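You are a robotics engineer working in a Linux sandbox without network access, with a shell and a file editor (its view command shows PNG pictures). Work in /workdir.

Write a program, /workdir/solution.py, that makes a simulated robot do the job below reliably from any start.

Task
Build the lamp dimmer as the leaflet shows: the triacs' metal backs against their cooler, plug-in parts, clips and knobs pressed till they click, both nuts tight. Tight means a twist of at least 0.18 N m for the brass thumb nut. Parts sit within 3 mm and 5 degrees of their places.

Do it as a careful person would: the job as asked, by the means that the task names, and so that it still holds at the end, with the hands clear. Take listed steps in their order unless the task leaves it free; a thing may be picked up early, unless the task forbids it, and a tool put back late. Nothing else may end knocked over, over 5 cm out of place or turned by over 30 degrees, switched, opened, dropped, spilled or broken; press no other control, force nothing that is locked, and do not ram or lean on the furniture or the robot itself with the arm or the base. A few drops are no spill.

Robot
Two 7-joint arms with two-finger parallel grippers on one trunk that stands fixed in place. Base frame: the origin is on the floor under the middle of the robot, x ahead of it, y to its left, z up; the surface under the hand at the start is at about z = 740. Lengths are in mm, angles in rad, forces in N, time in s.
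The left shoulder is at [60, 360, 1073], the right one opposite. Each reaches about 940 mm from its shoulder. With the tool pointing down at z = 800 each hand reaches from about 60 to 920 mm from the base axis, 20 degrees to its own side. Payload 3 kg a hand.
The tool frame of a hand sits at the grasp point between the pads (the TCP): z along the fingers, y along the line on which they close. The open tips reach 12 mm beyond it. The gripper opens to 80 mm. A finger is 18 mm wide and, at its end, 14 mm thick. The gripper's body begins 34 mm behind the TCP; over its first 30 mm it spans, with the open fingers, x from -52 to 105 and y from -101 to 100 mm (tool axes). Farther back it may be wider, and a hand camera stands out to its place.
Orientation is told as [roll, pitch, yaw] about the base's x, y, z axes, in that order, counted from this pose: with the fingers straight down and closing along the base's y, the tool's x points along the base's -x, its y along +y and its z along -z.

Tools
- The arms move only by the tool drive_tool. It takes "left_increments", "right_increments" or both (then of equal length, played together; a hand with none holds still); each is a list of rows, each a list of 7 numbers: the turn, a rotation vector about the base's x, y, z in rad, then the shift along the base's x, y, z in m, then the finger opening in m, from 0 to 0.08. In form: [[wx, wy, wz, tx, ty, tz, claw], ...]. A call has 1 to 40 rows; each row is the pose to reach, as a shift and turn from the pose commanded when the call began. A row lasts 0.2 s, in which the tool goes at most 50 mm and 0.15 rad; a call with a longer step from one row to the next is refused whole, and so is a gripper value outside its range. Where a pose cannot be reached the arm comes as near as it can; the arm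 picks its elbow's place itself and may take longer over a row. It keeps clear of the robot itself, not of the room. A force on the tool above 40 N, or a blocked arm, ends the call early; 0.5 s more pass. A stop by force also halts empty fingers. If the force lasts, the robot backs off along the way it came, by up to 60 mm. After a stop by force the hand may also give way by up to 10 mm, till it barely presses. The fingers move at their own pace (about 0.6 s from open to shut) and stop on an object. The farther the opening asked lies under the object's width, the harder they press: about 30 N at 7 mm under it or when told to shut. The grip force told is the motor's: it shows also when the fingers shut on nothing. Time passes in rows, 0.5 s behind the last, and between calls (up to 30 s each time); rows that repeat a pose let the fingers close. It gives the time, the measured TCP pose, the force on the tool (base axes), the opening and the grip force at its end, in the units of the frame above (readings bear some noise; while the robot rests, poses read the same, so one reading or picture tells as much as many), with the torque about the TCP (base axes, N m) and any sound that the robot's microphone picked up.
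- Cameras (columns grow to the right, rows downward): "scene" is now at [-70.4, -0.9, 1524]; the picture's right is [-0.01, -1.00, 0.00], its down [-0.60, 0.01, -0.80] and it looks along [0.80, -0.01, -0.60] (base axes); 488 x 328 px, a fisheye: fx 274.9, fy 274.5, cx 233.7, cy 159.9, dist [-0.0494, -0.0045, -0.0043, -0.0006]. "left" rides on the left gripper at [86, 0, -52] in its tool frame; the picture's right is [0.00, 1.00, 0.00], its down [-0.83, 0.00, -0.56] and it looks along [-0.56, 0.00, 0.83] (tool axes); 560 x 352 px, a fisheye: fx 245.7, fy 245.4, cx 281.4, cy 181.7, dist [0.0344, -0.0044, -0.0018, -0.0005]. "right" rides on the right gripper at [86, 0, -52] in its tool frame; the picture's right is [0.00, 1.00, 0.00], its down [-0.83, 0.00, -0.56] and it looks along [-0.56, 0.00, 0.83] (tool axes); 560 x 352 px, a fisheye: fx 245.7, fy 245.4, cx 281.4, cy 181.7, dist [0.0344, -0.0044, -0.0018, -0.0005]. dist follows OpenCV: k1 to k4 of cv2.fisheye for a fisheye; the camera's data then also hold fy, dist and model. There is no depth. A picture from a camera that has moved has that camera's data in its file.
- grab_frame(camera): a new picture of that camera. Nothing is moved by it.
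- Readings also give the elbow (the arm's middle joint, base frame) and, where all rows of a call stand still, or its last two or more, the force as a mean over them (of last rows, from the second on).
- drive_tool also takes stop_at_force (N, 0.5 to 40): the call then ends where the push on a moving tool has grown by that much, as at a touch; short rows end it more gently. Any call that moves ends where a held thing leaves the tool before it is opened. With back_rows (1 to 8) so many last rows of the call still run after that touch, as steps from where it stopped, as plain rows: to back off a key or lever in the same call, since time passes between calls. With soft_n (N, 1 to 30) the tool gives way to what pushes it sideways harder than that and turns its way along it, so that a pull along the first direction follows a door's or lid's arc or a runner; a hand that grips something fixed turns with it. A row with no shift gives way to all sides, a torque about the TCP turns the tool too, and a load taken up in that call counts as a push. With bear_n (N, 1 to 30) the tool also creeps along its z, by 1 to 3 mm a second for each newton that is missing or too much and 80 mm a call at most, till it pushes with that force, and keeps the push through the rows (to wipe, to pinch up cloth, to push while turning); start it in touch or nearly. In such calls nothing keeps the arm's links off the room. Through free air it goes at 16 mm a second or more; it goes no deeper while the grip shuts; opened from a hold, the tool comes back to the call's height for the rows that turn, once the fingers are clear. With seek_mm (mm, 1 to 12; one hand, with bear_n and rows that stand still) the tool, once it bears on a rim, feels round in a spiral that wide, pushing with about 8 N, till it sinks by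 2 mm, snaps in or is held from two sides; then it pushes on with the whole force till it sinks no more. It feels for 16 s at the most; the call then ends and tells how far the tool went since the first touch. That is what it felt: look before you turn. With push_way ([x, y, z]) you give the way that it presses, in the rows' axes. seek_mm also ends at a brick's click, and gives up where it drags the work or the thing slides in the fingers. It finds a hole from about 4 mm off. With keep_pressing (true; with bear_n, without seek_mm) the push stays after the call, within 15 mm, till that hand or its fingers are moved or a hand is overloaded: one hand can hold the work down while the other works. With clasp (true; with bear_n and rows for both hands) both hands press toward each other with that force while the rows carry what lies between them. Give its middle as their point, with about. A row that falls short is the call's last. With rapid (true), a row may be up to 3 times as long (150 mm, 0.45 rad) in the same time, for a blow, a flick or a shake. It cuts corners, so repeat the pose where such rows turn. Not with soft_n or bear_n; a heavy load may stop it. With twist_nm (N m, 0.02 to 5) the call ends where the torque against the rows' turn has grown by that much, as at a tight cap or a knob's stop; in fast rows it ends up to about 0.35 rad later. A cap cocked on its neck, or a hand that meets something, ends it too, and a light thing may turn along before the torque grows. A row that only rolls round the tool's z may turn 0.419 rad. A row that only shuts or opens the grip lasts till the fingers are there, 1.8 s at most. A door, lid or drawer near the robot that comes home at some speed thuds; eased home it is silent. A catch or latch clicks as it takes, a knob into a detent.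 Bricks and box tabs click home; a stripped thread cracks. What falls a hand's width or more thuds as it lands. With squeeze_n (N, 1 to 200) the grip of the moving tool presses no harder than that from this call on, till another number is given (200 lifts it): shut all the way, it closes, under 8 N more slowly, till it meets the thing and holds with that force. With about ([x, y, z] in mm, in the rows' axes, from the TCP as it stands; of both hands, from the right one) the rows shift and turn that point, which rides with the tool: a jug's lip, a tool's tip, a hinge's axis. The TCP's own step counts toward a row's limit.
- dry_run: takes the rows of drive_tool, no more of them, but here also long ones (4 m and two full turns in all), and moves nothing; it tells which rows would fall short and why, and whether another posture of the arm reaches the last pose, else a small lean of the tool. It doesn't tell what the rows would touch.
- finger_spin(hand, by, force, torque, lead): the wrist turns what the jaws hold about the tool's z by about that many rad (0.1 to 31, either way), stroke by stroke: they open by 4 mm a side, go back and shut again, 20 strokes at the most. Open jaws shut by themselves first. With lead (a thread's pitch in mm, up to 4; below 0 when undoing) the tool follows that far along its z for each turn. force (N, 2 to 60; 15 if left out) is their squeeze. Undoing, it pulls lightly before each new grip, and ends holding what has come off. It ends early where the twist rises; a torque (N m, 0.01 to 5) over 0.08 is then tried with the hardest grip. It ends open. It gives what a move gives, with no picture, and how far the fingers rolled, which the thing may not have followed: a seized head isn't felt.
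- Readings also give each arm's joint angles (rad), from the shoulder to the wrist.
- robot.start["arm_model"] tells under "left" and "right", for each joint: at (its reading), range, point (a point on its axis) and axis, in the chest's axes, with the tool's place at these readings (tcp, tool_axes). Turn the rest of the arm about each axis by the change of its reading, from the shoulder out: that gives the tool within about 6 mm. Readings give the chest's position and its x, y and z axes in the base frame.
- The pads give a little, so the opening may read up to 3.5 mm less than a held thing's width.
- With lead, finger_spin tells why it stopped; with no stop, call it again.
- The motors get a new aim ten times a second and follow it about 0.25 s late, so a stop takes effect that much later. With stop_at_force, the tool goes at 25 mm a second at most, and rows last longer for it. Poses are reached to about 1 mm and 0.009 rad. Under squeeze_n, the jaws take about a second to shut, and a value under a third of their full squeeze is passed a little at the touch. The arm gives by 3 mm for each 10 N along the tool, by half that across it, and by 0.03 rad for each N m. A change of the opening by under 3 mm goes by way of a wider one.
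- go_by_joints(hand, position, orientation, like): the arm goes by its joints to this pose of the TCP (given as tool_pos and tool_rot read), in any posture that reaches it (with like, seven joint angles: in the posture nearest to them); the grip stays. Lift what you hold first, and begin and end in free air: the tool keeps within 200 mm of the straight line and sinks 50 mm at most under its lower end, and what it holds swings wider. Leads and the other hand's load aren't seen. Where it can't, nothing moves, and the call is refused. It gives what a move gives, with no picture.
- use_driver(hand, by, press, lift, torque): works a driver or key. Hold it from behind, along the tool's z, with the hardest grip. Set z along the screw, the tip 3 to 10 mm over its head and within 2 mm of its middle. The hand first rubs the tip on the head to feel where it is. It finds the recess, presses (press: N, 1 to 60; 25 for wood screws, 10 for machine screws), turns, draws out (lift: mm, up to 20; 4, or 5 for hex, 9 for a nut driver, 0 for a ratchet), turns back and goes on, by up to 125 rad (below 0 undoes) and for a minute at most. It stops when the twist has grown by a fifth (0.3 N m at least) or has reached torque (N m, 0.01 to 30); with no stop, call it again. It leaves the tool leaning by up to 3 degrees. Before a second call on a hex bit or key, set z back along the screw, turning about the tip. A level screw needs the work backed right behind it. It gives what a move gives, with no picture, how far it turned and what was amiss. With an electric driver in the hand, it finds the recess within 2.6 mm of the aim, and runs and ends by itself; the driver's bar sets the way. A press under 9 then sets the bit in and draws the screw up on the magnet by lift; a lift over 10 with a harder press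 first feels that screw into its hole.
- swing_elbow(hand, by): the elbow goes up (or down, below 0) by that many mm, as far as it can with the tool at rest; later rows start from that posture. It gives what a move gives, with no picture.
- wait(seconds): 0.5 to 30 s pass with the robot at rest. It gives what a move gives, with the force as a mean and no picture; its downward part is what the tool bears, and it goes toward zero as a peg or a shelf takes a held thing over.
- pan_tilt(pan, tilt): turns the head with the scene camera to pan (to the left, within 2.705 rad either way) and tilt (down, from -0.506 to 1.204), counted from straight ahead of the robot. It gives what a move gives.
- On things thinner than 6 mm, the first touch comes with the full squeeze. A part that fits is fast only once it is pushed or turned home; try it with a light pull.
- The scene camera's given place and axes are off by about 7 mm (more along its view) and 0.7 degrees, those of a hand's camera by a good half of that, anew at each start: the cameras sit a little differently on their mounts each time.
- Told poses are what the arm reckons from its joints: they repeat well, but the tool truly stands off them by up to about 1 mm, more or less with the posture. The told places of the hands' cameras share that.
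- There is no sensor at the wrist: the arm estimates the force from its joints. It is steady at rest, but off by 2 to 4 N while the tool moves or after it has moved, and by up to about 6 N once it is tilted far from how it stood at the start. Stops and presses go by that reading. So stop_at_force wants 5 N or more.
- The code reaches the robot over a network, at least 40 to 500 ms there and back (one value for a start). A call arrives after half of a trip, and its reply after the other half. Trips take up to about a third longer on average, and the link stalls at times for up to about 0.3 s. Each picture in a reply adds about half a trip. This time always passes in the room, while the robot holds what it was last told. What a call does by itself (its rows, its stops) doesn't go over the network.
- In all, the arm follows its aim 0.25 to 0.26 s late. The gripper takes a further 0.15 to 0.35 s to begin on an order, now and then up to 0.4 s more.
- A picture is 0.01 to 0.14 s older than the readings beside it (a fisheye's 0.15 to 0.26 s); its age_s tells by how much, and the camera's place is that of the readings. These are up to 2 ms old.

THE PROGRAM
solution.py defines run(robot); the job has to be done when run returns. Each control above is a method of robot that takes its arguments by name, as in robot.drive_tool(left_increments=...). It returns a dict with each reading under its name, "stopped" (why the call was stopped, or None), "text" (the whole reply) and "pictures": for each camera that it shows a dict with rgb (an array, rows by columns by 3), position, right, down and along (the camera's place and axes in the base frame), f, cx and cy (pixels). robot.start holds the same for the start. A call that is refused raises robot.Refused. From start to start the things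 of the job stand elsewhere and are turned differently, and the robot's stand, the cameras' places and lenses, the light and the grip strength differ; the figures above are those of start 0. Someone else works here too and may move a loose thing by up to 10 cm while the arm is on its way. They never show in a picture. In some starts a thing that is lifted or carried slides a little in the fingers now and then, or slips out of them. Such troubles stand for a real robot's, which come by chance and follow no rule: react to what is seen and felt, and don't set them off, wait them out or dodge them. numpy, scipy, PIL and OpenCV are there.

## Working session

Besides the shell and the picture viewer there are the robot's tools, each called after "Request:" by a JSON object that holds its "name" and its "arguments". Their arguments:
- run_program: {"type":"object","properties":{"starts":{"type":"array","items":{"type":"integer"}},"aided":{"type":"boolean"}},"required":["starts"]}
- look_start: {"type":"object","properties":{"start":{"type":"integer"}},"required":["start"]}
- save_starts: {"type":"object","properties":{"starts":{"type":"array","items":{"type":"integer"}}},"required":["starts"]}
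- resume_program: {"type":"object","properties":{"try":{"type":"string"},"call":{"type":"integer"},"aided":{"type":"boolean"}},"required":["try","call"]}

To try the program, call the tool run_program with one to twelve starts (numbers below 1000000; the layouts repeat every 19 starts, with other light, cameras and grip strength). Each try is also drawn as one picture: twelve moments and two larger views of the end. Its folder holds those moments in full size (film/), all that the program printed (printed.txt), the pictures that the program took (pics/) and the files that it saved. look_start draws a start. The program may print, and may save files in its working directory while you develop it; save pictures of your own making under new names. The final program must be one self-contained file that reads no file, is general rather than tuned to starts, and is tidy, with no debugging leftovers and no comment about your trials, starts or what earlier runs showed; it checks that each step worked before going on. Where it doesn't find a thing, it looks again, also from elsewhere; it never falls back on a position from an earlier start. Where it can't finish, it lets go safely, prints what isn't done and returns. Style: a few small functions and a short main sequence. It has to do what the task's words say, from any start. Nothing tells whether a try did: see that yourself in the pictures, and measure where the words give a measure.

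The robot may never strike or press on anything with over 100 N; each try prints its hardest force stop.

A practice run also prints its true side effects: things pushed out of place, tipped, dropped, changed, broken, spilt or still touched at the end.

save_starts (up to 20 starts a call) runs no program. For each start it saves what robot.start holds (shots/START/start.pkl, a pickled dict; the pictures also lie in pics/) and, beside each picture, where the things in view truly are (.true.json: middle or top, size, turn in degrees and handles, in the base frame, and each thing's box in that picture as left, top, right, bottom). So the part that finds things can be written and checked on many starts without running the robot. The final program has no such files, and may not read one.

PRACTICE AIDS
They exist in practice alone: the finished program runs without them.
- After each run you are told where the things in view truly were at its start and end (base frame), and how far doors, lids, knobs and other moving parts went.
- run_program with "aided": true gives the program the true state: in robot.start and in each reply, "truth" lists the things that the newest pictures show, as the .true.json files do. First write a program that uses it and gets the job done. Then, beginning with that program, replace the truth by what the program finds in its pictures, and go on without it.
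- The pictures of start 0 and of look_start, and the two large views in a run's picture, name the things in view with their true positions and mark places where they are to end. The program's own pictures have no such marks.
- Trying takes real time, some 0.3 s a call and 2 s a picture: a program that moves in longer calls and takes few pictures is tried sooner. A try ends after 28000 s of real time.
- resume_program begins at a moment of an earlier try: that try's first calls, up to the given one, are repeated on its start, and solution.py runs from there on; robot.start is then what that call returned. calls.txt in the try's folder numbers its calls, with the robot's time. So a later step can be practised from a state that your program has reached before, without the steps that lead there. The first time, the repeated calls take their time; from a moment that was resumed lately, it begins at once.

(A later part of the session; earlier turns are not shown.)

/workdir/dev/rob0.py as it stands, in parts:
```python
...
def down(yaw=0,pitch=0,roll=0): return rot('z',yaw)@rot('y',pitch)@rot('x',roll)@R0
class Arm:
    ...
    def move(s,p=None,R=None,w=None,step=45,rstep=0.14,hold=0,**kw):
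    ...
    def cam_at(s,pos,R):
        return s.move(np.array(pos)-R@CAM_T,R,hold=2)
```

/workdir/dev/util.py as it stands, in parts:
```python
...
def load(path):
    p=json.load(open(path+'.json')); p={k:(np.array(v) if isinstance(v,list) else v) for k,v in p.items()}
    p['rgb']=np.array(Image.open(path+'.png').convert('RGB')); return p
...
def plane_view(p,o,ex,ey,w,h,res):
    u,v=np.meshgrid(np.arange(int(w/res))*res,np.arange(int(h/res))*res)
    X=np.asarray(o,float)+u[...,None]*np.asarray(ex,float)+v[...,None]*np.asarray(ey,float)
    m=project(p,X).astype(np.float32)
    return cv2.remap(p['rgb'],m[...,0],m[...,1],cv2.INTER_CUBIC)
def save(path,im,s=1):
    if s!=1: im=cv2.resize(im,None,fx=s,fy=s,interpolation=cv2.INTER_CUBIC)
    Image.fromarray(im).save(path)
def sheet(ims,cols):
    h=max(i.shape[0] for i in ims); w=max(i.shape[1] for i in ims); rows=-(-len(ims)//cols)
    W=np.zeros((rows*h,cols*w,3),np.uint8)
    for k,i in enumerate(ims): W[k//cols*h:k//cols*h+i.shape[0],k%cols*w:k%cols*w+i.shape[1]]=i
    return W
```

View /workdir/tmp/leaf0.png

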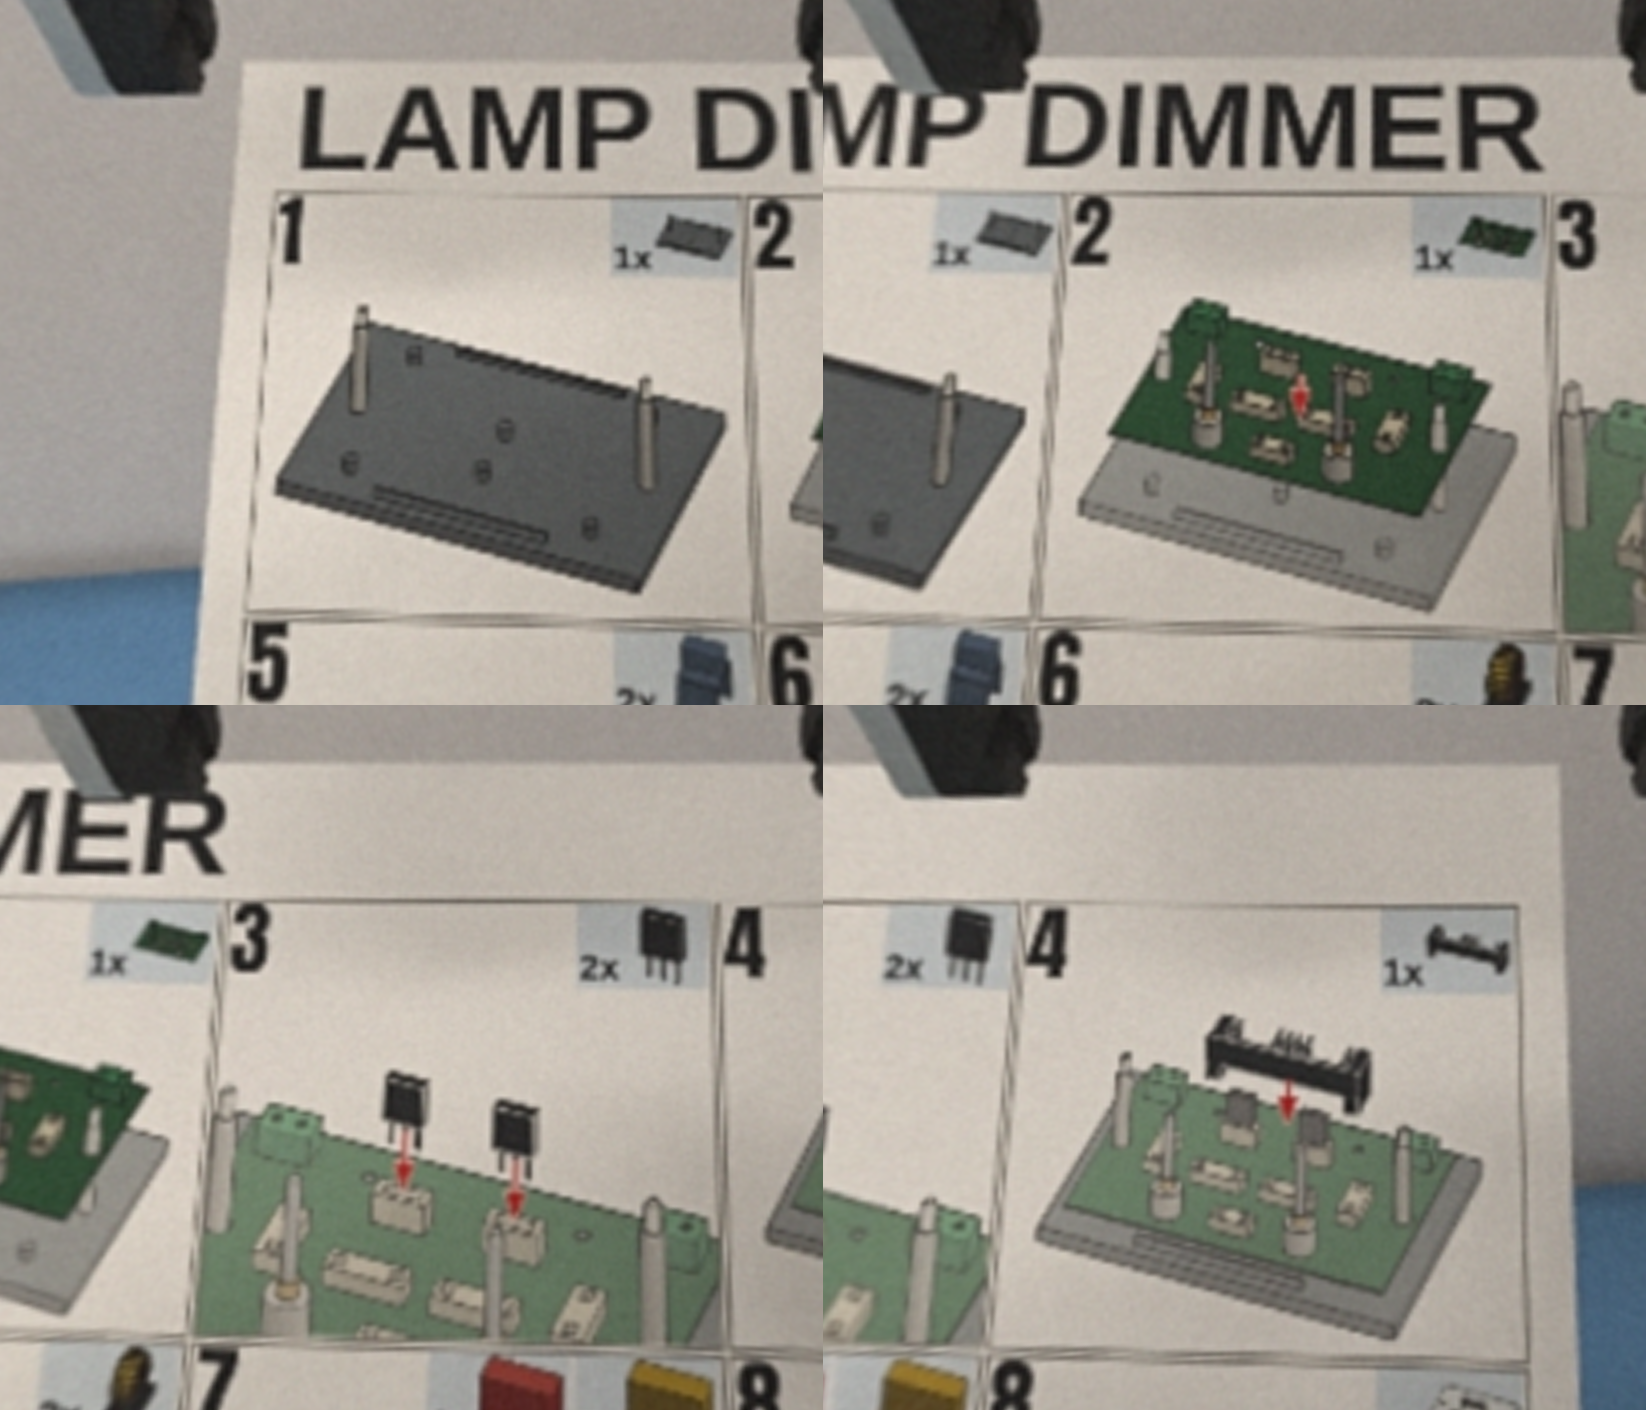

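View /workdir/tmp/leaf1.png

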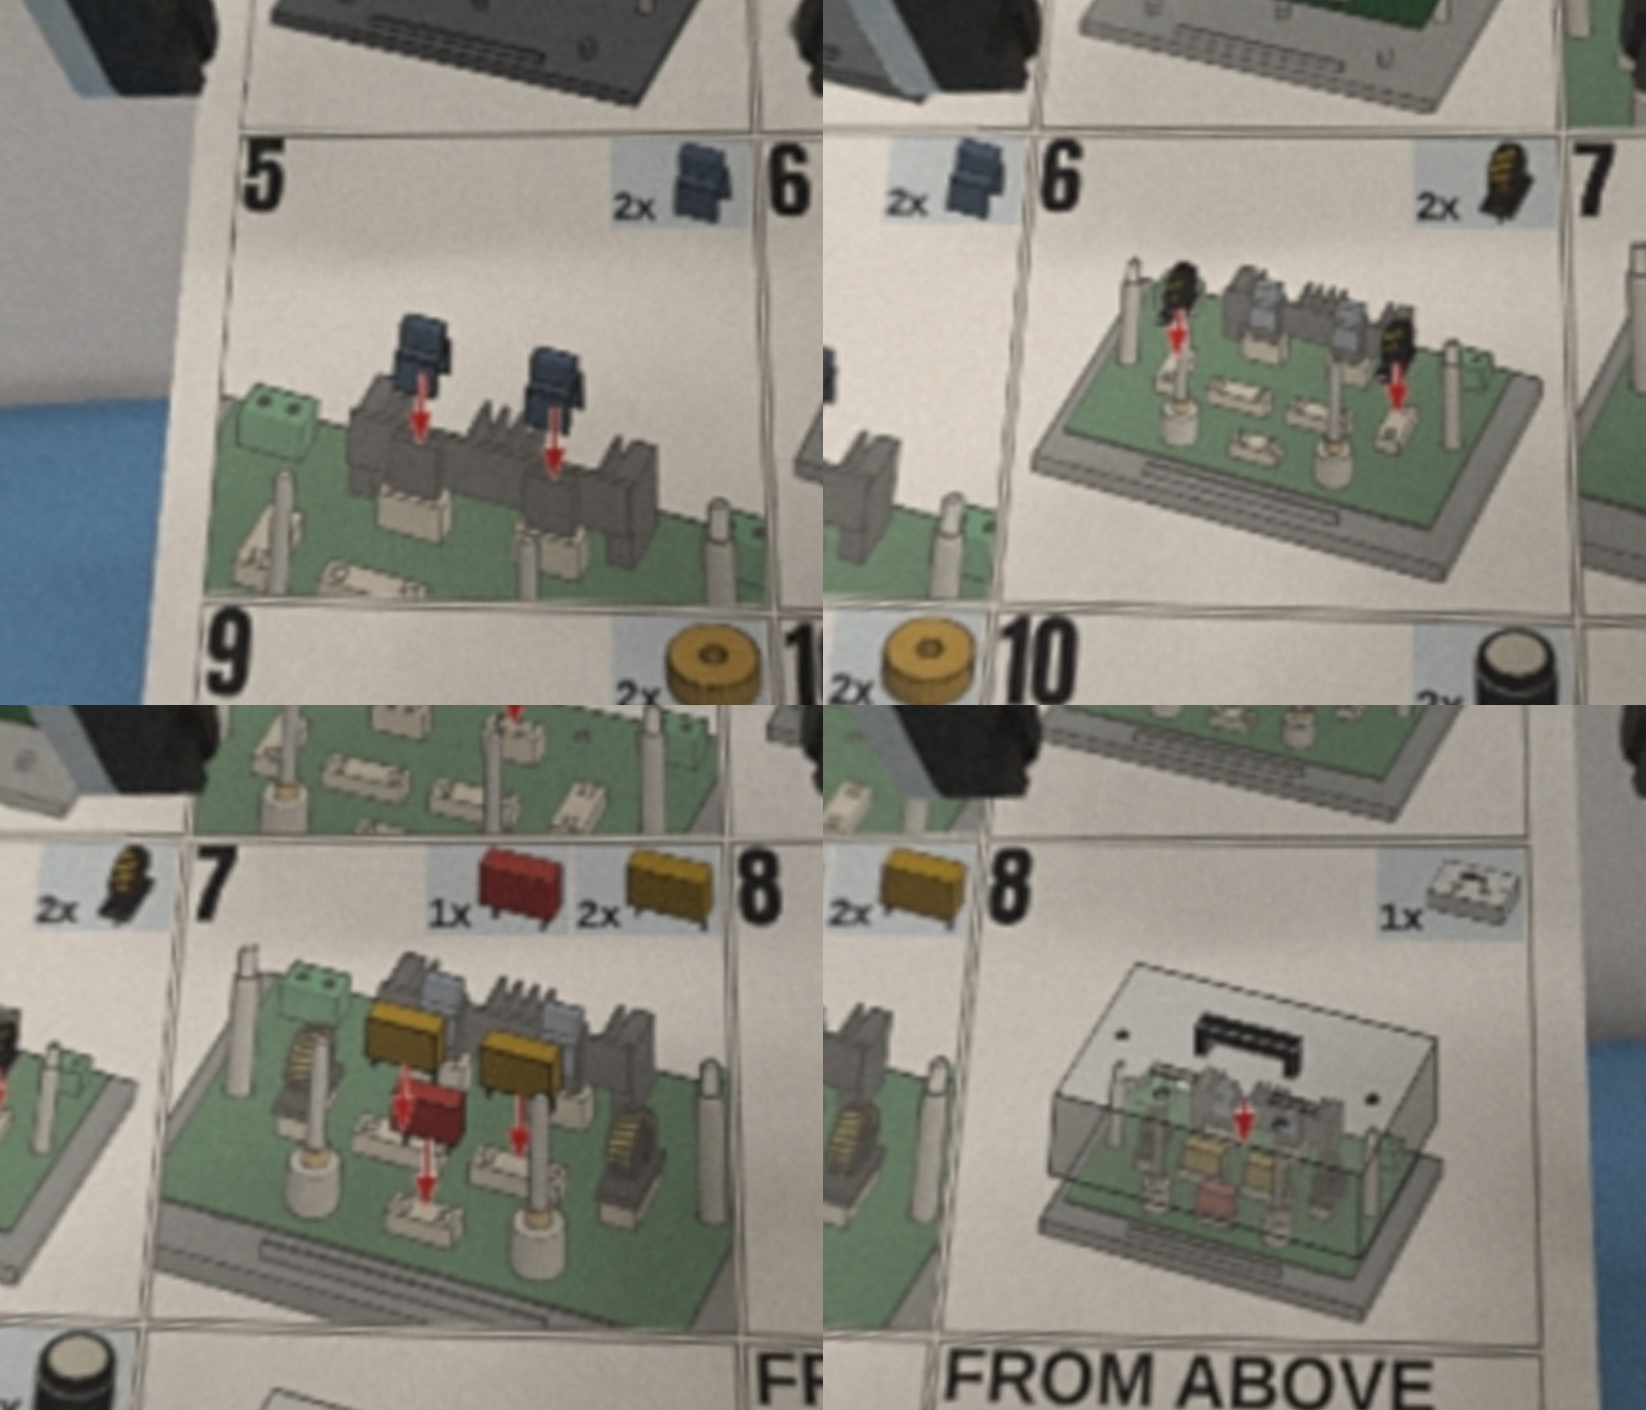

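View /workdir/tmp/leaf2.png

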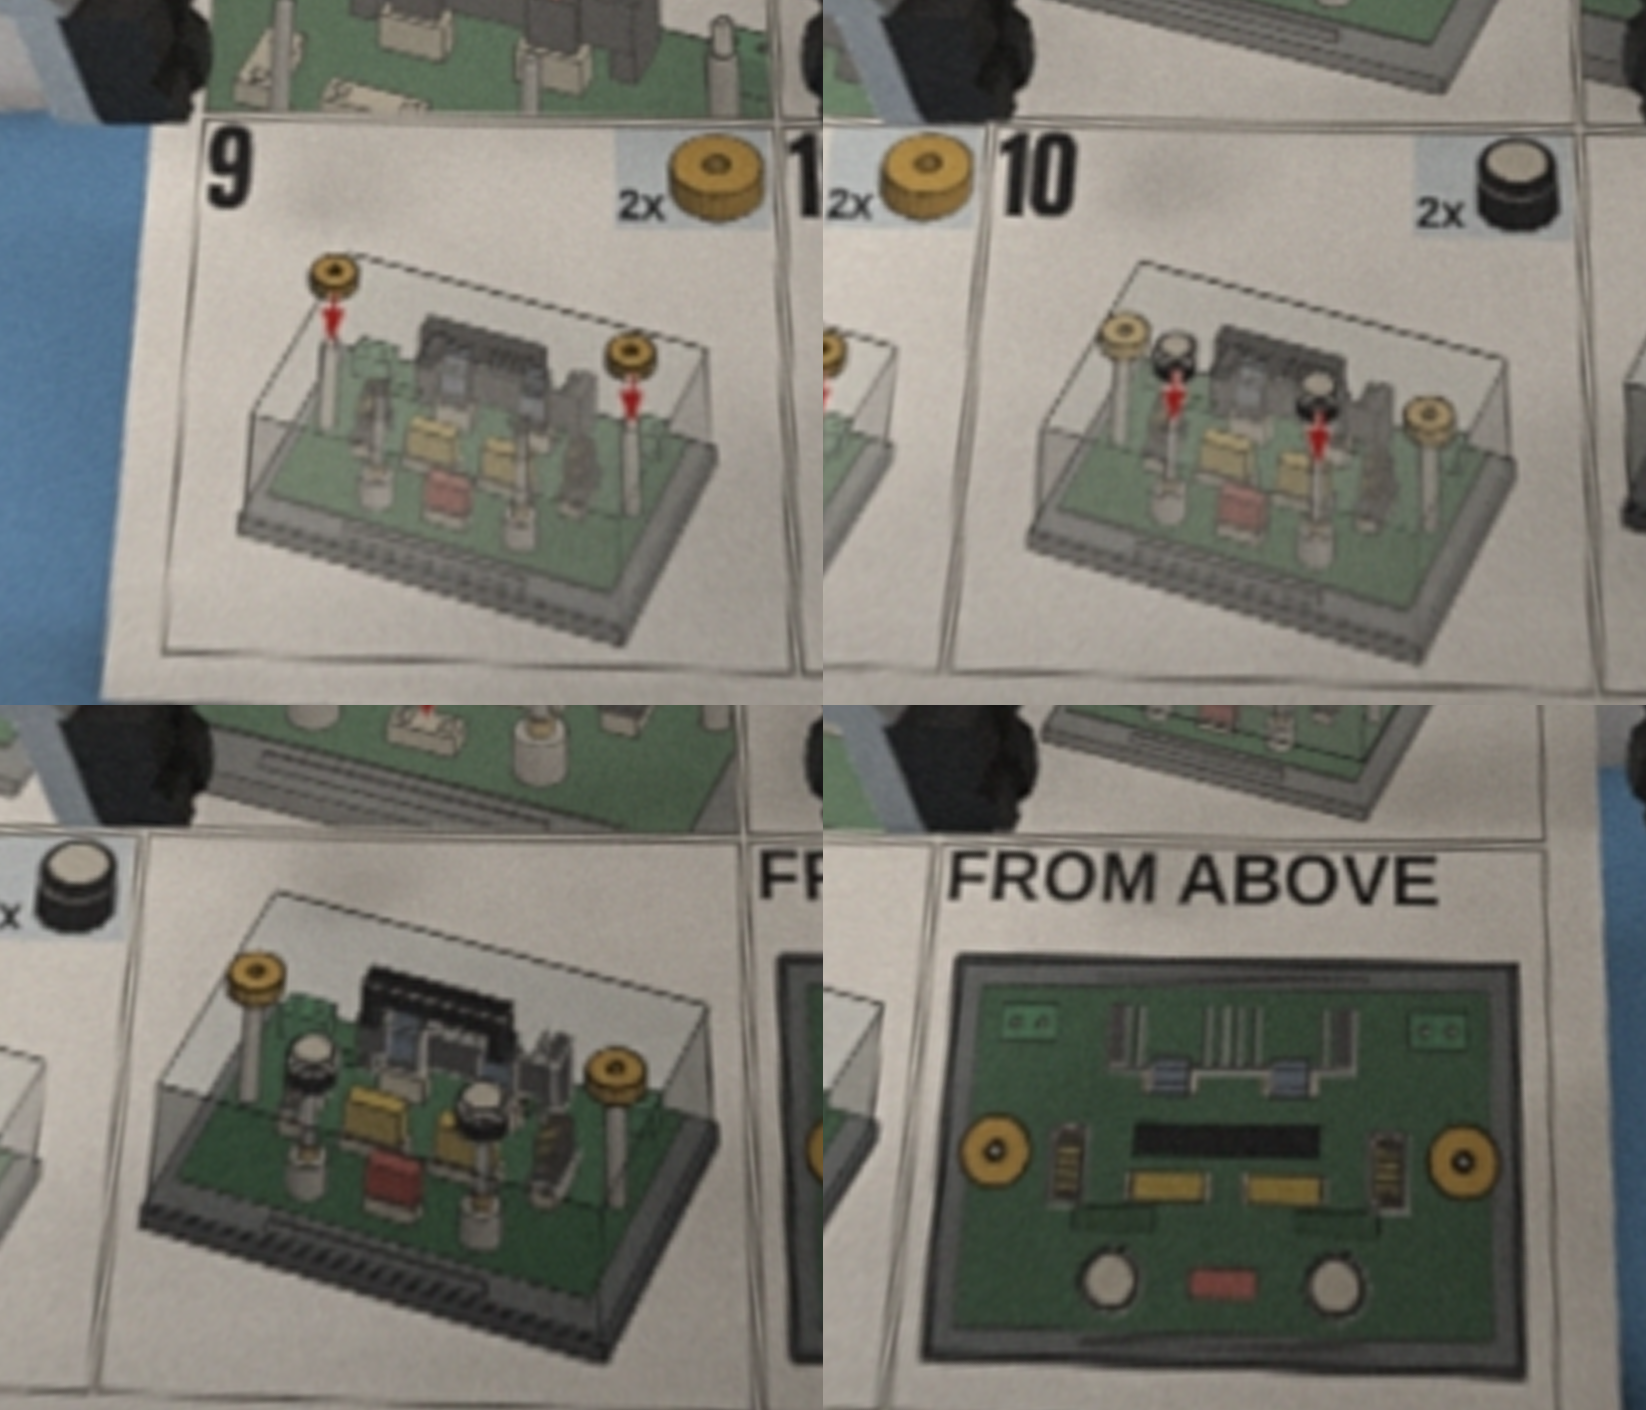

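```bash
cd /workdir
pip list 2>/dev/null | head -50; which gcc g++ cc
cat dev/rob0.py > solution.py
cat >> solution.py <<'EOF'
import json
def run(robot):
    L=Arm(robot,'left'); Rr=Arm(robot,'right')
    log=[]
    def snap():
        p=robot.grab_frame(camera='left')['pictures']['left']
        log.append(dict(p=Rr.mp.tolist(),R=Rr.mR.tolist(),w=Rr.r['right_width']))
    Rr.move([520,-130,1000],down(0),hold=2)
    L.cam_at([520,110,1035],down(-90,-56)); print(L.mp-L.p)
    snap()
    Rr.move(w=0,hold=4); snap()
    Rr.move(R=down(90),hold=2); snap()
    Rr.move(w=80,hold=4); snap()
    Rr.move(R=down(0)); Rr.move(R=down(-90),w=30,hold=2); snap()
    Rr.move(R=down(0)); 
    Rr.move(R=down(90,-90),hold=2); print(Rr.mp-Rr.p); snap()
    Rr.move([520,-60,1035],R=down(90,-90),hold=2); print(Rr.mp-Rr.p); snap()
    Rr.move([520,-130,1000],R=down(90),w=20);
    Rr.move([520,-30,1020],hold=2); print(Rr.mp-Rr.p); snap()
    Rr.move([520,-130,1000],R=down(0),w=20);
    Rr.move([520,-70,1020],hold=2); print(Rr.mp-Rr.p); snap()
    json.dump(log,open('log.json','w'))
EOF
```

```text
which: no gcc in (/usr/local/sbin:/usr/local/bin:/usr/sbin:/usr/bin:/sbin:/bin)
which: no g++ in (/usr/local/sbin:/usr/local/bin:/usr/sbin:/usr/bin:/sbin:/bin)
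which: no cc in (/usr/local/sbin:/usr/local/bin:/usr/sbin:/usr/bin:/sbin:/bin)
```

Request:
{"name": "run_program", "arguments": {"starts": [0]}}

```text
start 0: the program ran to its end; ended at 41 s after 23 calls; force stops 0; side effects: none; picture: runs/004_start0/film.png
truly, at the start (base frame, mm): dimmer board middle [826.0, -248.0, 795.0], turned -62.0 degrees; triac cooler middle [663.0, -258.0, 760.0], turned 5.0 degrees; dimmer cover middle [842.0, 322.0, 794.0], turned 176.0 degrees; power triac middle [590.0, -145.0, 766.0], turned -90.0 degrees; power triac middle [590.0, -190.0, 766.0], turned -90.0 degrees; spring clip middle [625.0, -113.0, 761.0], turned 64.0 degrees; spring clip middle [672.0, -184.0, 761.0], turned -136.0 degrees; ring choke middle [810.0, -66.0, 755.0], turned -47.0 degrees; ring choke middle [558.0, 356.0, 755.0], turned -94.0 degrees; mains capacitor middle [566.0, 306.0, 753.0], turned 152.0 degrees; mains capacitor middle [597.0, 107.0, 753.0], turned -104.0 degrees; plug-in fuse middle [604.0, 380.0, 753.0], turned -115.0 degrees; brass thumb nut middle [566.0, -258.0, 755.0], turned -106.0 degrees; brass thumb nut middle [574.0, -375.0, 749.0], turned 111.0 degrees; dimmer knob middle [653.0, 175.0, 756.0], turned -90.0 degrees; dimmer knob middle [621.0, 260.0, 756.0], turned -13.0 degrees
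truly, at the end (base frame, mm): dimmer board middle [826.0, -248.0, 795.0], turned -62.0 degrees; triac cooler middle [663.0, -258.0, 760.0], turned 5.0 degrees; dimmer cover middle [842.0, 322.0, 794.0], turned 176.0 degrees; power triac middle [590.0, -145.0, 766.0], turned -90.0 degrees; power triac middle [590.0, -190.0, 766.0], turned -90.0 degrees; spring clip middle [625.0, -113.0, 761.0], turned 64.0 degrees; spring clip middle [672.0, -184.0, 761.0], turned -136.0 degrees; ring choke middle [810.0, -66.0, 755.0], turned -47.0 degrees; ring choke middle [558.0, 356.0, 755.0], turned -94.0 degrees; mains capacitor middle [566.0, 306.0, 753.0], turned 152.0 degrees; mains capacitor middle [597.0, 107.0, 753.0], turned -104.0 degrees; plug-in fuse middle [604.0, 380.0, 753.0], turned -115.0 degrees; brass thumb nut middle [566.0, -258.0, 755.0], turned -106.0 degrees; brass thumb nut middle [574.0, -375.0, 749.0], turned 111.0 degrees; dimmer knob middle [653.0, 175.0, 756.0], turned -90.0 degrees; dimmer knob middle [621.0, 260.0, 756.0], turned -13.0 degrees
[-0.4        -0.49945653  0.58079974]
[ 0.1 -0.3 -0.3]
[ 0.3  0.2 -0.3]
[ 0.3  0.  -0.4]
[-0.1  0.  -0.2]
```

```bash
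cd /workdir; python3 -c "
import sys,glob; sys.path.insert(0,'dev')
from util import *
fs=sorted(glob.glob('runs/004_start0/pics/*_left.png'))[1:]
log=json.load(open('runs/004_start0/log.json'))
def grid(im,x0,y0,res,step=20,sx=1,sy=1):
    im=im.copy()
    for v in range(-200,200,step):
        c=int((v-x0)*sx/res)
        if 0<=c<im.shape[1]: im[:,c]=im[:,c]//2+np.array([0,90,0],np.uint8); cv2.putText(im,str(v),(c+2,12),0,.4,(255,255,0))
        c=int((v-y0)*sy/res)
        if 0<=c<im.shape[0]: im[c]=im[c]//2+np.array([0,90,0],np.uint8); cv2.putText(im,str(v),(2,c-2),0,.4,(255,255,0))
    return im
ims=[]
for k,ax,off in [(0,0,0),(1,0,0),(2,1,0),(3,1,0),(4,1,0)]:
    p=load(fs[k][:-4]); P=np.array(log[k]['p']); R=np.array(log[k]['R'])
    ims.append(grid(plane_view(p,P-R[:,ax]*130-R[:,2]*130,R[:,ax],R[:,2],260,160,0.32),-130,-130,0.32))
k=5;p=load(fs[k][:-4]); P=np.array(log[k]['p']); R=np.array(log[k]['R'])
ims.append(grid(plane_view(p,P-R[:,1]*130-R[:,0]*60-R[:,2]*40,R[:,1],R[:,0],260,160,0.32),-130,-60,0.32))
save('tmp/a.png',sheet(ims,2))
"

```

```text
(no output)
```

View /workdir/tmp/a.png

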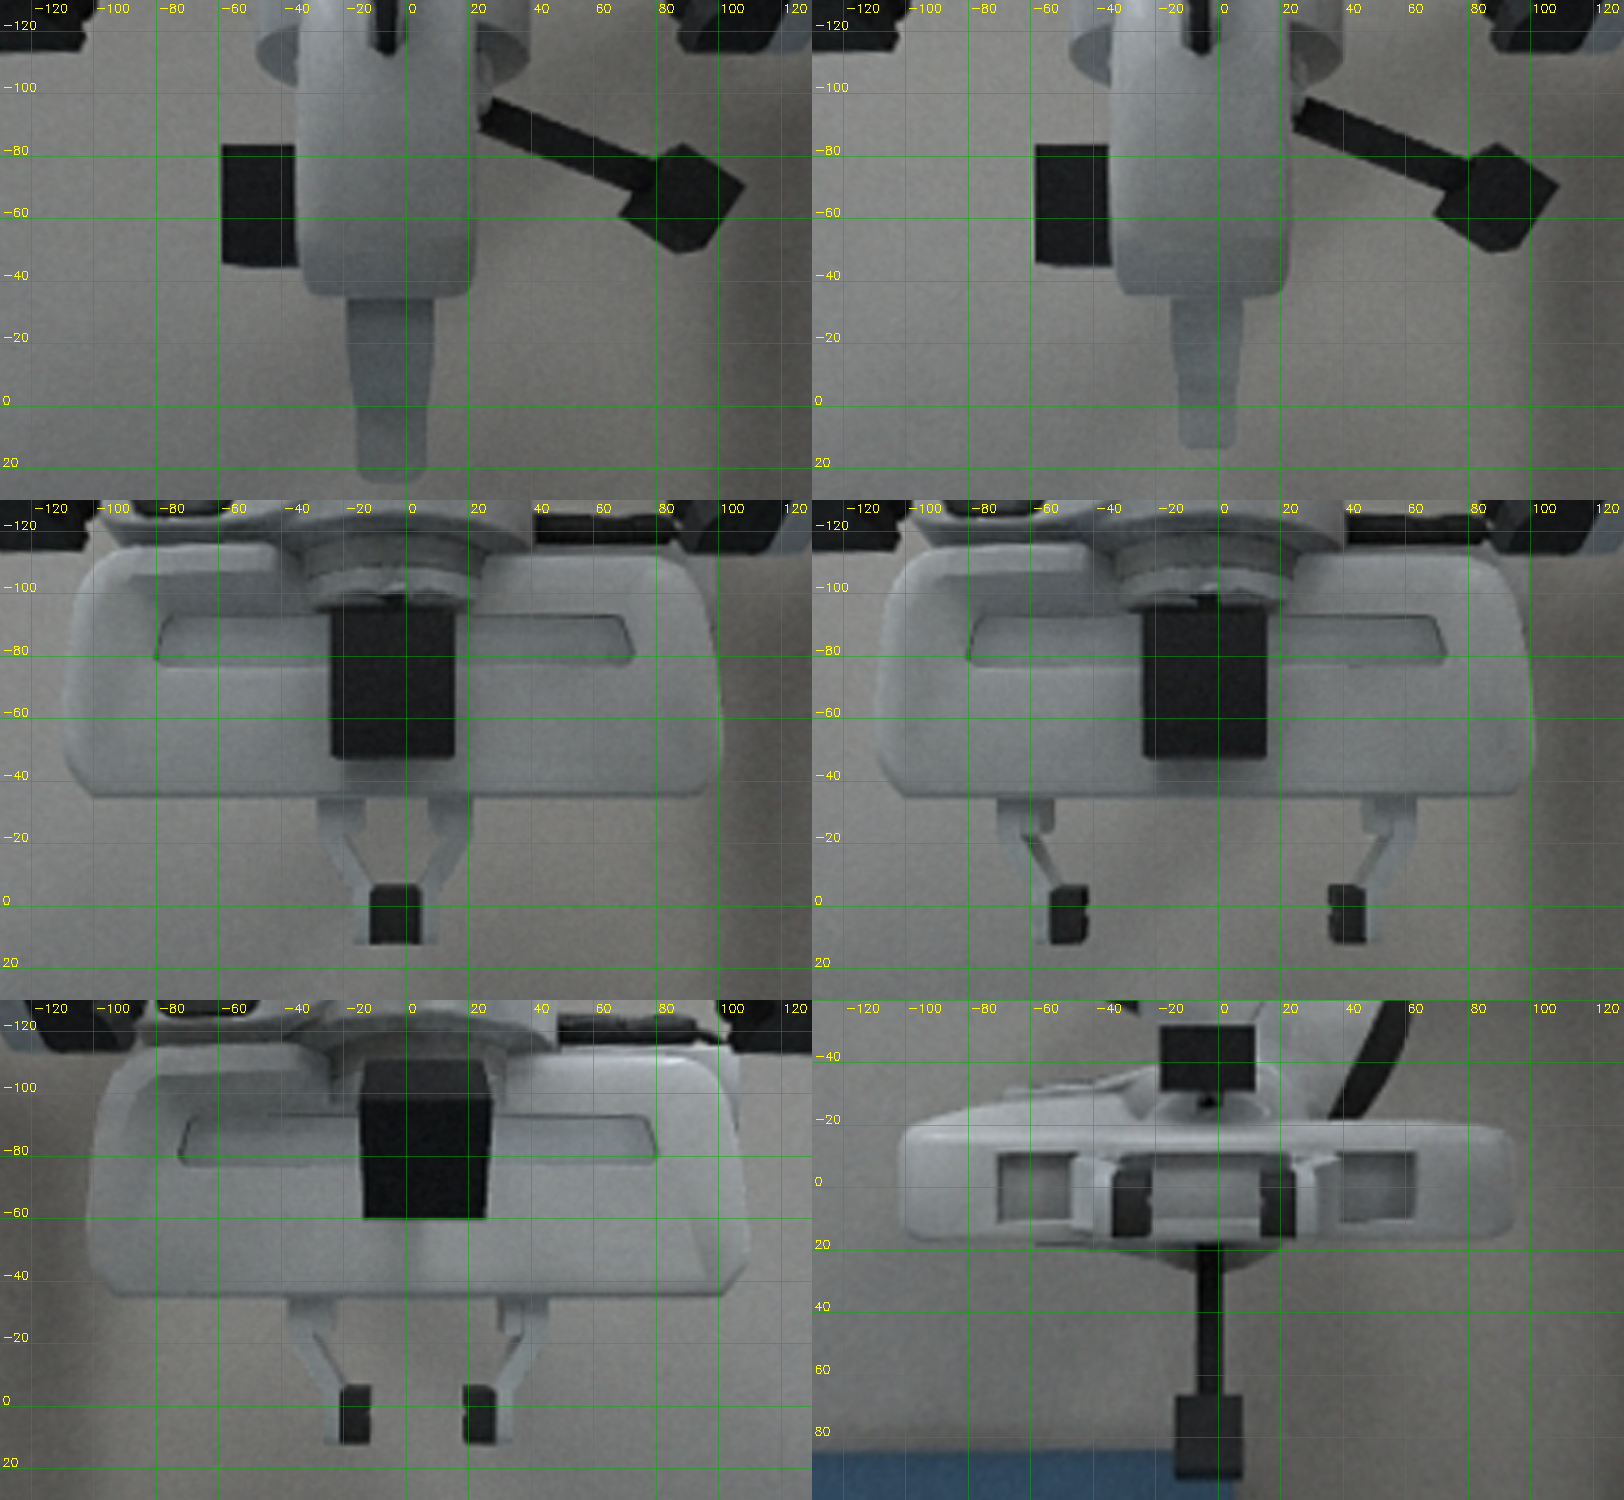

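```bash
cd /workdir
cat dev/rob0.py > solution.py
cat >> solution.py <<'EOF'
import json
def run(robot):
    L=Arm(robot,'left'); Rr=Arm(robot,'right')
    log=[]
    def show(name,H,V,pos,yaw,w,sq,dz=15):
        s=1 if V is L else -1
        H.move([pos[0],pos[1],900],down(yaw),w)
        H.move(pos,hold=1,step=25)
        r=H.move(w=0,hold=6,squeeze_n=sq); print(name,r[H.side+'_width'],r[H.side+'_grip_force'])
        H.move([pos[0],pos[1],900],step=20)
        H.move([500,0,1060+dz],down(0))
        for y in [0,s*45,s*90,s*135,s*180,0,-s*90]:
            H.move(R=down(y),hold=3)
            if y==0 and log and log[-1]['name']==name: continue
            robot.grab_frame(camera=V.side)
            log.append(dict(name=name,cam=V.side,p=H.mp.tolist(),R=H.mR.tolist(),w=H.r[H.side+'_width']))
        H.move([500,0,1110],down(-s*90)); 
        H.move([500,0,1080+dz],down(s*90,-40)) if False else None
        H.move([500,0,1080+dz],down(0)); H.move([500,0,1070+dz],down(0,0,s*50),hold=3)
        robot.grab_frame(camera=V.side)
        log.append(dict(name=name,cam=V.side,p=H.mp.tolist(),R=H.mR.tolist(),w=H.r[H.side+'_width']))
        H.move([500,-s*100,1090],down(0))
        H.move([pos[0],pos[1],900],down(yaw))
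        H.move(np.array(pos)+[0,0,.7],step=20)
        H.move(w=w,hold=3); H.move([pos[0],pos[1],900])
    L.move([500,200,1000],down(90)); L.move([500,15,985],down(90,90),hold=2); print(L.mp-L.p,L.r['text'])
    show('triac',Rr,L,[440,-95,787],-90,30,20)
    show('clip',Rr,L,[547,-109,778],139-180,36,15)
    show('nut',Rr,L,[448,-251,767],0,45,20,10)
    show('cooler',Rr,L,[501,-240,795],-90,50,30,25)
    L.move([500,250,1000]); L.move([500,250,1000],down(0))
    Rr.move([500,-200,1000],down(-90)); Rr.move([500,-15,985],down(-90,90),hold=2); print(Rr.mp-Rr.p)
    show('fuse',L,Rr,[446,396,782],31,35,20)
    show('knob',L,Rr,[517,310,769],90,45,20,10)
    show('cap',L,Rr,[453,479,753.5],-41+90,50,20,8)
    show('choke',L,Rr,[700,77,763],43,50,20,8)
    json.dump(log,open('log.json','w'))
EOF
```

```text
(no output)
```

Request:
{"name": "run_program", "arguments": {"starts": [18]}}

```text
start 18: the program ran to its end; ended at 431 s after 222 calls; force stops 9, the hardest at 56 N; side effects: pressed on wallx- with the arm or base; picture: runs/005_start18/film.png
truly, at the start (base frame, mm): dimmer board middle [632.0, -249.0, 795.0], turned 67.0 degrees; triac cooler middle [501.0, -240.0, 771.0], turned -90.0 degrees; dimmer cover middle [617.0, 325.0, 794.0], turned -90.0 degrees; power triac middle [440.0, -95.0, 766.0], turned -90.0 degrees; power triac middle [440.0, -140.0, 766.0], turned -90.0 degrees; spring clip middle [547.0, -109.0, 761.0], turned 139.0 degrees; spring clip middle [499.0, -174.0, 761.0], turned -179.0 degrees; ring choke middle [401.0, 201.0, 753.0], turned 6.0 degrees; ring choke middle [700.0, 77.0, 755.0], turned 43.0 degrees; mains capacitor middle [453.0, 479.0, 745.0], turned -41.0 degrees; mains capacitor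 middle [524.0, 481.0, 745.0], turned 119.0 degrees; plug-in fuse middle [446.0, 396.0, 764.0], turned 31.0 degrees; brass thumb nut middle [448.0, -251.0, 755.0], turned -53.0 degrees; brass thumb nut middle [452.0, -325.0, 749.0], turned 54.0 degrees; dimmer knob middle [519.0, 207.0, 756.0], turned -118.0 degrees; dimmer knob middle [517.0, 310.0, 756.0], turned 75.0 degrees
truly, at the end (base frame, mm): dimmer board middle [632.0, -249.0, 795.0], turned 67.0 degrees; triac cooler middle [508.0, -165.0, 760.0], turned -42.0 degrees; dimmer cover middle [633.0, 327.0, 794.0], turned -89.0 degrees; power triac middle [439.0, -111.0, 770.0], turned 90.0 degrees; power triac middle [440.0, -140.0, 766.0], turned -90.0 degrees; spring clip middle [546.0, -109.0, 761.0], turned 139.0 degrees; spring clip middle [499.0, -174.0, 761.0], turned -179.0 degrees; ring choke middle [401.0, 201.0, 753.0], turned 6.0 degrees; ring choke middle [731.0, 115.0, 747.0], turned 78.0 degrees; mains capacitor middle [452.0, 480.0, 745.0], turned -41.0 degrees; mains capacitor middle [524.0, 481.0, 745.0], turned 119.0 degrees; plug-in fuse middle [446.0, 396.0, 764.0], turned 31.0 degrees; brass thumb nut middle [573.0, 200.0, 755.0], turned -36.0 degrees; brass thumb nut middle [452.0, -325.0, 749.0], turned 54.0 degrees; dimmer knob middle [519.0, 207.0, 756.0], turned -118.0 degrees; dimmer knob middle [517.0, 310.0, 756.0], turned 75.0 degrees
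ol passed its limit at 40 N (the readings are from after the stop); the commanded pose is now the measured one
STOP stopped in row 8 (right hand): the arm was blocked (forearm on something outside); the commanded pose is now the measured one
nut 26.2 13.9
STOP stopped in row 9 (right hand): the arm was blocked (forearm on something outside); the commanded pose is now the measured one
STOP stopped in row 2 (right hand): the arm was blocked; the commanded pose is now the measured one
STOP stopped in row 2 (right hand): the arm was blocked (forearm on something outside); the commanded pose is now the measured one
STOP stopped in row 2 (right hand): the arm was blocked (forearm on something outside); the commanded pose is now the measured one
STOP stopped in row 2 (right hand): the arm was blocked (forearm on something outside); the commanded pose is now the measured one
cooler 24.0 27.5
STOP stopped in row 6 (right hand): the held thing left the tool; the commanded pose is now the measured one
STOP stopped in row 7 (right hand): the arm was blocked (forearm on something outside); the commanded pose is now the measured one
STOP stopped in row 8 (right hand): the arm was blocked (forearm on something outside); the commanded pose is now the measured one
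[0. 0. 0.]
fuse 0.0 21.4
STOP stopped in row 6 (left hand): the force on the tool passed its limit at 40 N (the readings are from after the stop); the commanded pose is now the measured one
knob 0.0 9.1
STOP stopped in row 12 (right hand): the force on the tool passed its limit at 40 N (the readings are from after the stop) (hand on the other arm); the commanded pose is now the measured one
STOP stopped in row 2 (right hand): the arm was blocked (forearm on something outside); the commanded pose is now the measured one
cap 25.9 16.8
STOP stopped in row 2 (right hand): the force on the tool passed its limit at 47 N (the readings are from after the stop) (hand on the other arm); the commanded pose is now the measured one
STOP stopped in row 5 (left hand): the force on the tool passed its limit at 51 N (the readings are from after the stop) (hand on the other arm); the commanded pose is now the measured one
choke 27.6 17.1
STOP stopped in row 7 (left hand): the held thing left the tool; the commanded pose is now the measured one
STOP stopped in row 6 (right hand): the force on the tool passed its limit at 48 N (the readings are from after the stop) (hand on the other arm); the commanded pose is now the measured one
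```

```bash
cd /workdir; head -c 2500 runs/005_start18/printed.txt
```

```text
[ 0.7 -0.2  0.1] time: 6.5
left_tool_pos: [500.7, 14.8, 985.1]
left_tool_rot: [-0.707, 1.571, 0.864]
left_ft_force: [1.8, -1.3, -1.1]
left_mean force: [1.55, -1.82, -1.09]
left_wrist_torque: [-0.27, 0.04, 0.13]
left_width: 79.9
left_grip_force: 0.1
left_joint angles: [0.237, 0.264, 0.098, 2.363, 1.85, 1.386, 0.483]
left_elbow: [215.1, 313.9, 1357.0]
right_tool_pos: [579.5, -185.6, 1031.9]
right_tool_rot: [0.0, 0.0, 0.0]
right_ft_force: [1.0, 0.0, -0.3]
right_mean force: [0.92, -0.16, -0.33]
right_wrist_torque: [-0.06, 0.13, -0.04]
right_width: 79.9
right_grip_force: 0.1
right_joint angles: [0.241, 0.042, 0.084, 2.122, -0.003, 0.977, 0.326]
right_elbow: [150.9, -330.9, 1385.0]
left joints allow a turn about the tool's z of: [4.014, -1.571]
chest position: [-0.0, -0.1, 1073.1]
chest axes: [[1.0, 0.0, -0.0001], [0.0, 1.0, 0.0], [0.0001, 0.0, 1.0]]
head pan, tilt: [0.178, 0.908]
triac 4.3 16.2
STOP stopped in row 3 (right hand): the force on the tool passed its limit at 54 N (the readings are from after the stop) (hand on the other arm); the commanded pose is now the measured one
STOP stopped in row 3 (right hand): the force on the tool passed its limit at 43 N (the readings are from after the stop); the commanded pose is now the measured one
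clip 5.5 16.7
STOP stopped in row 5 (right hand): the force on the tool passed its limit at 56 N (the readings are from after the stop) (hand on the other arm); the commanded pose is now the measured one
STOP stopped in row 5 (left hand): the force on the tool passed its limit at 40 N (the readings are from after the stop); the commanded pose is now the measured one
STOP stopped in row 8 (right hand): the arm was blocked (forearm on something outside); the commanded pose is now the measured one
nut 26.2 13.9
STOP stopped in row 9 (right hand): the arm was blocked (forearm on something outside); the commanded pose is now the measured one
STOP stopped in row 2 (right hand): the arm was blocked; the commanded pose is now the measured one
STOP stopped in row 2 (right hand): the arm was blocked (forearm on something outside); the commanded pose is now the measured one
STOP stopped in row 2 (right hand): the arm was blocked (forearm on something outside); the commanded pose is now the measured one
STOP stopped in row 2 (right hand): the arm was blocked (forearm on something outside); the commanded pose is now the measured one
cooler 24.0 27.5
STOP stopped in row 6 (right hand): the held thing left the tool; the commanded pose i
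```

View /workdir/runs/005_start18/film.png

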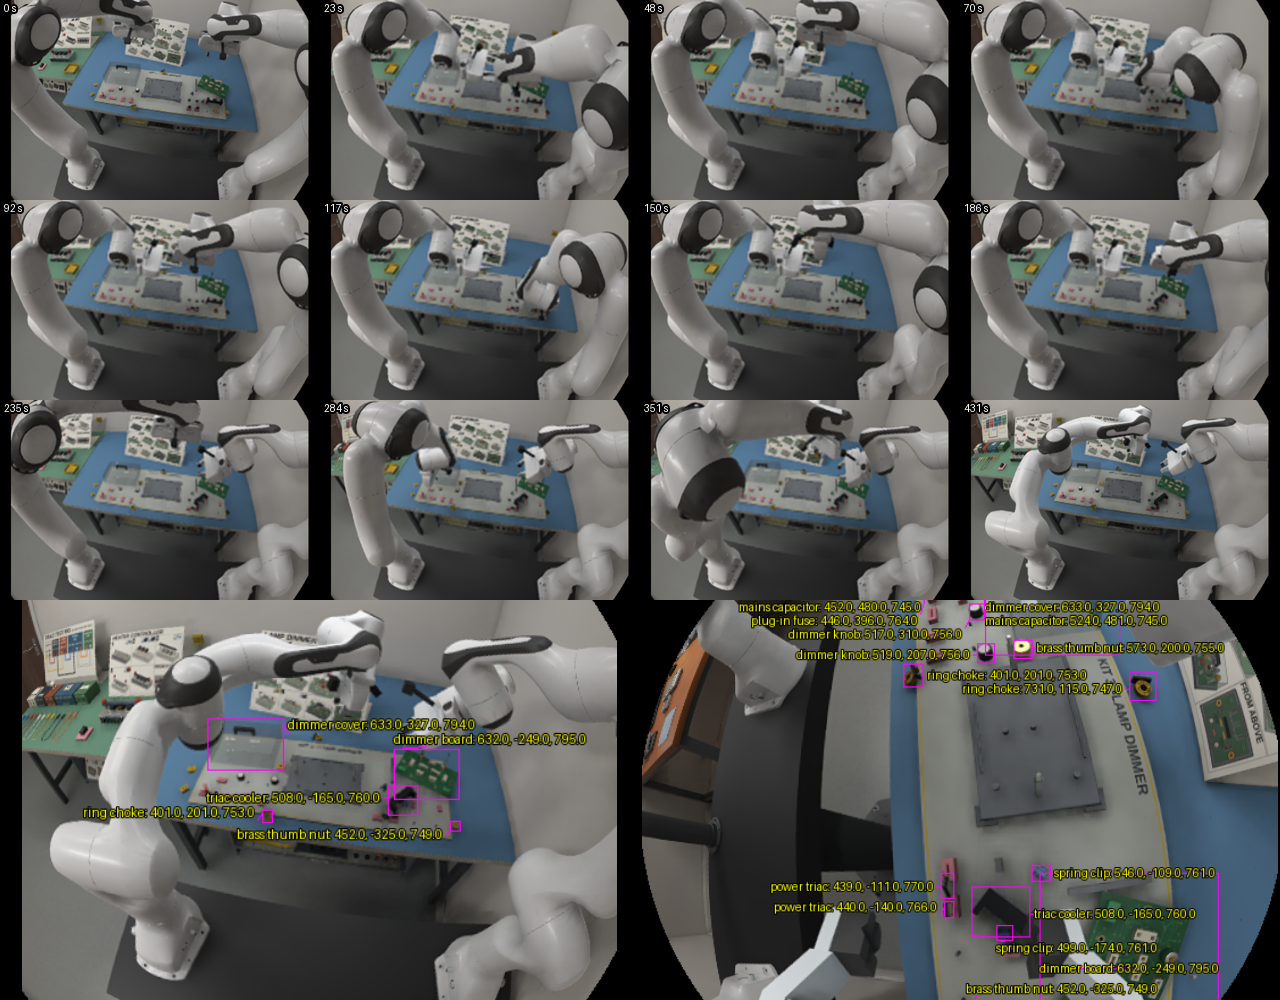

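```bash
cd /workdir; cat > dev/v5.py <<'EOF'
import sys,glob; sys.path.insert(0,'dev')
from util import *
d=sys.argv[1]
fs=sorted(glob.glob(d+'/pics/*.png'))[3:]
log=json.load(open(d+'/log.json'))
ims=[]
for f,l in zip(fs,log):
    p=load(f[:-4]); im=cv2.resize(p['rgb'],None,fx=.42,fy=.42,interpolation=cv2.INTER_AREA); cv2.putText(im,l['name']+f.split('/')[-1][:3],(2,12),0,.4,(255,255,0)); ims.append(im)
save('tmp/a.png',sheet(ims,7))
EOF
python3 dev/v5.py runs/005_start18
```

```text
(no output)
```

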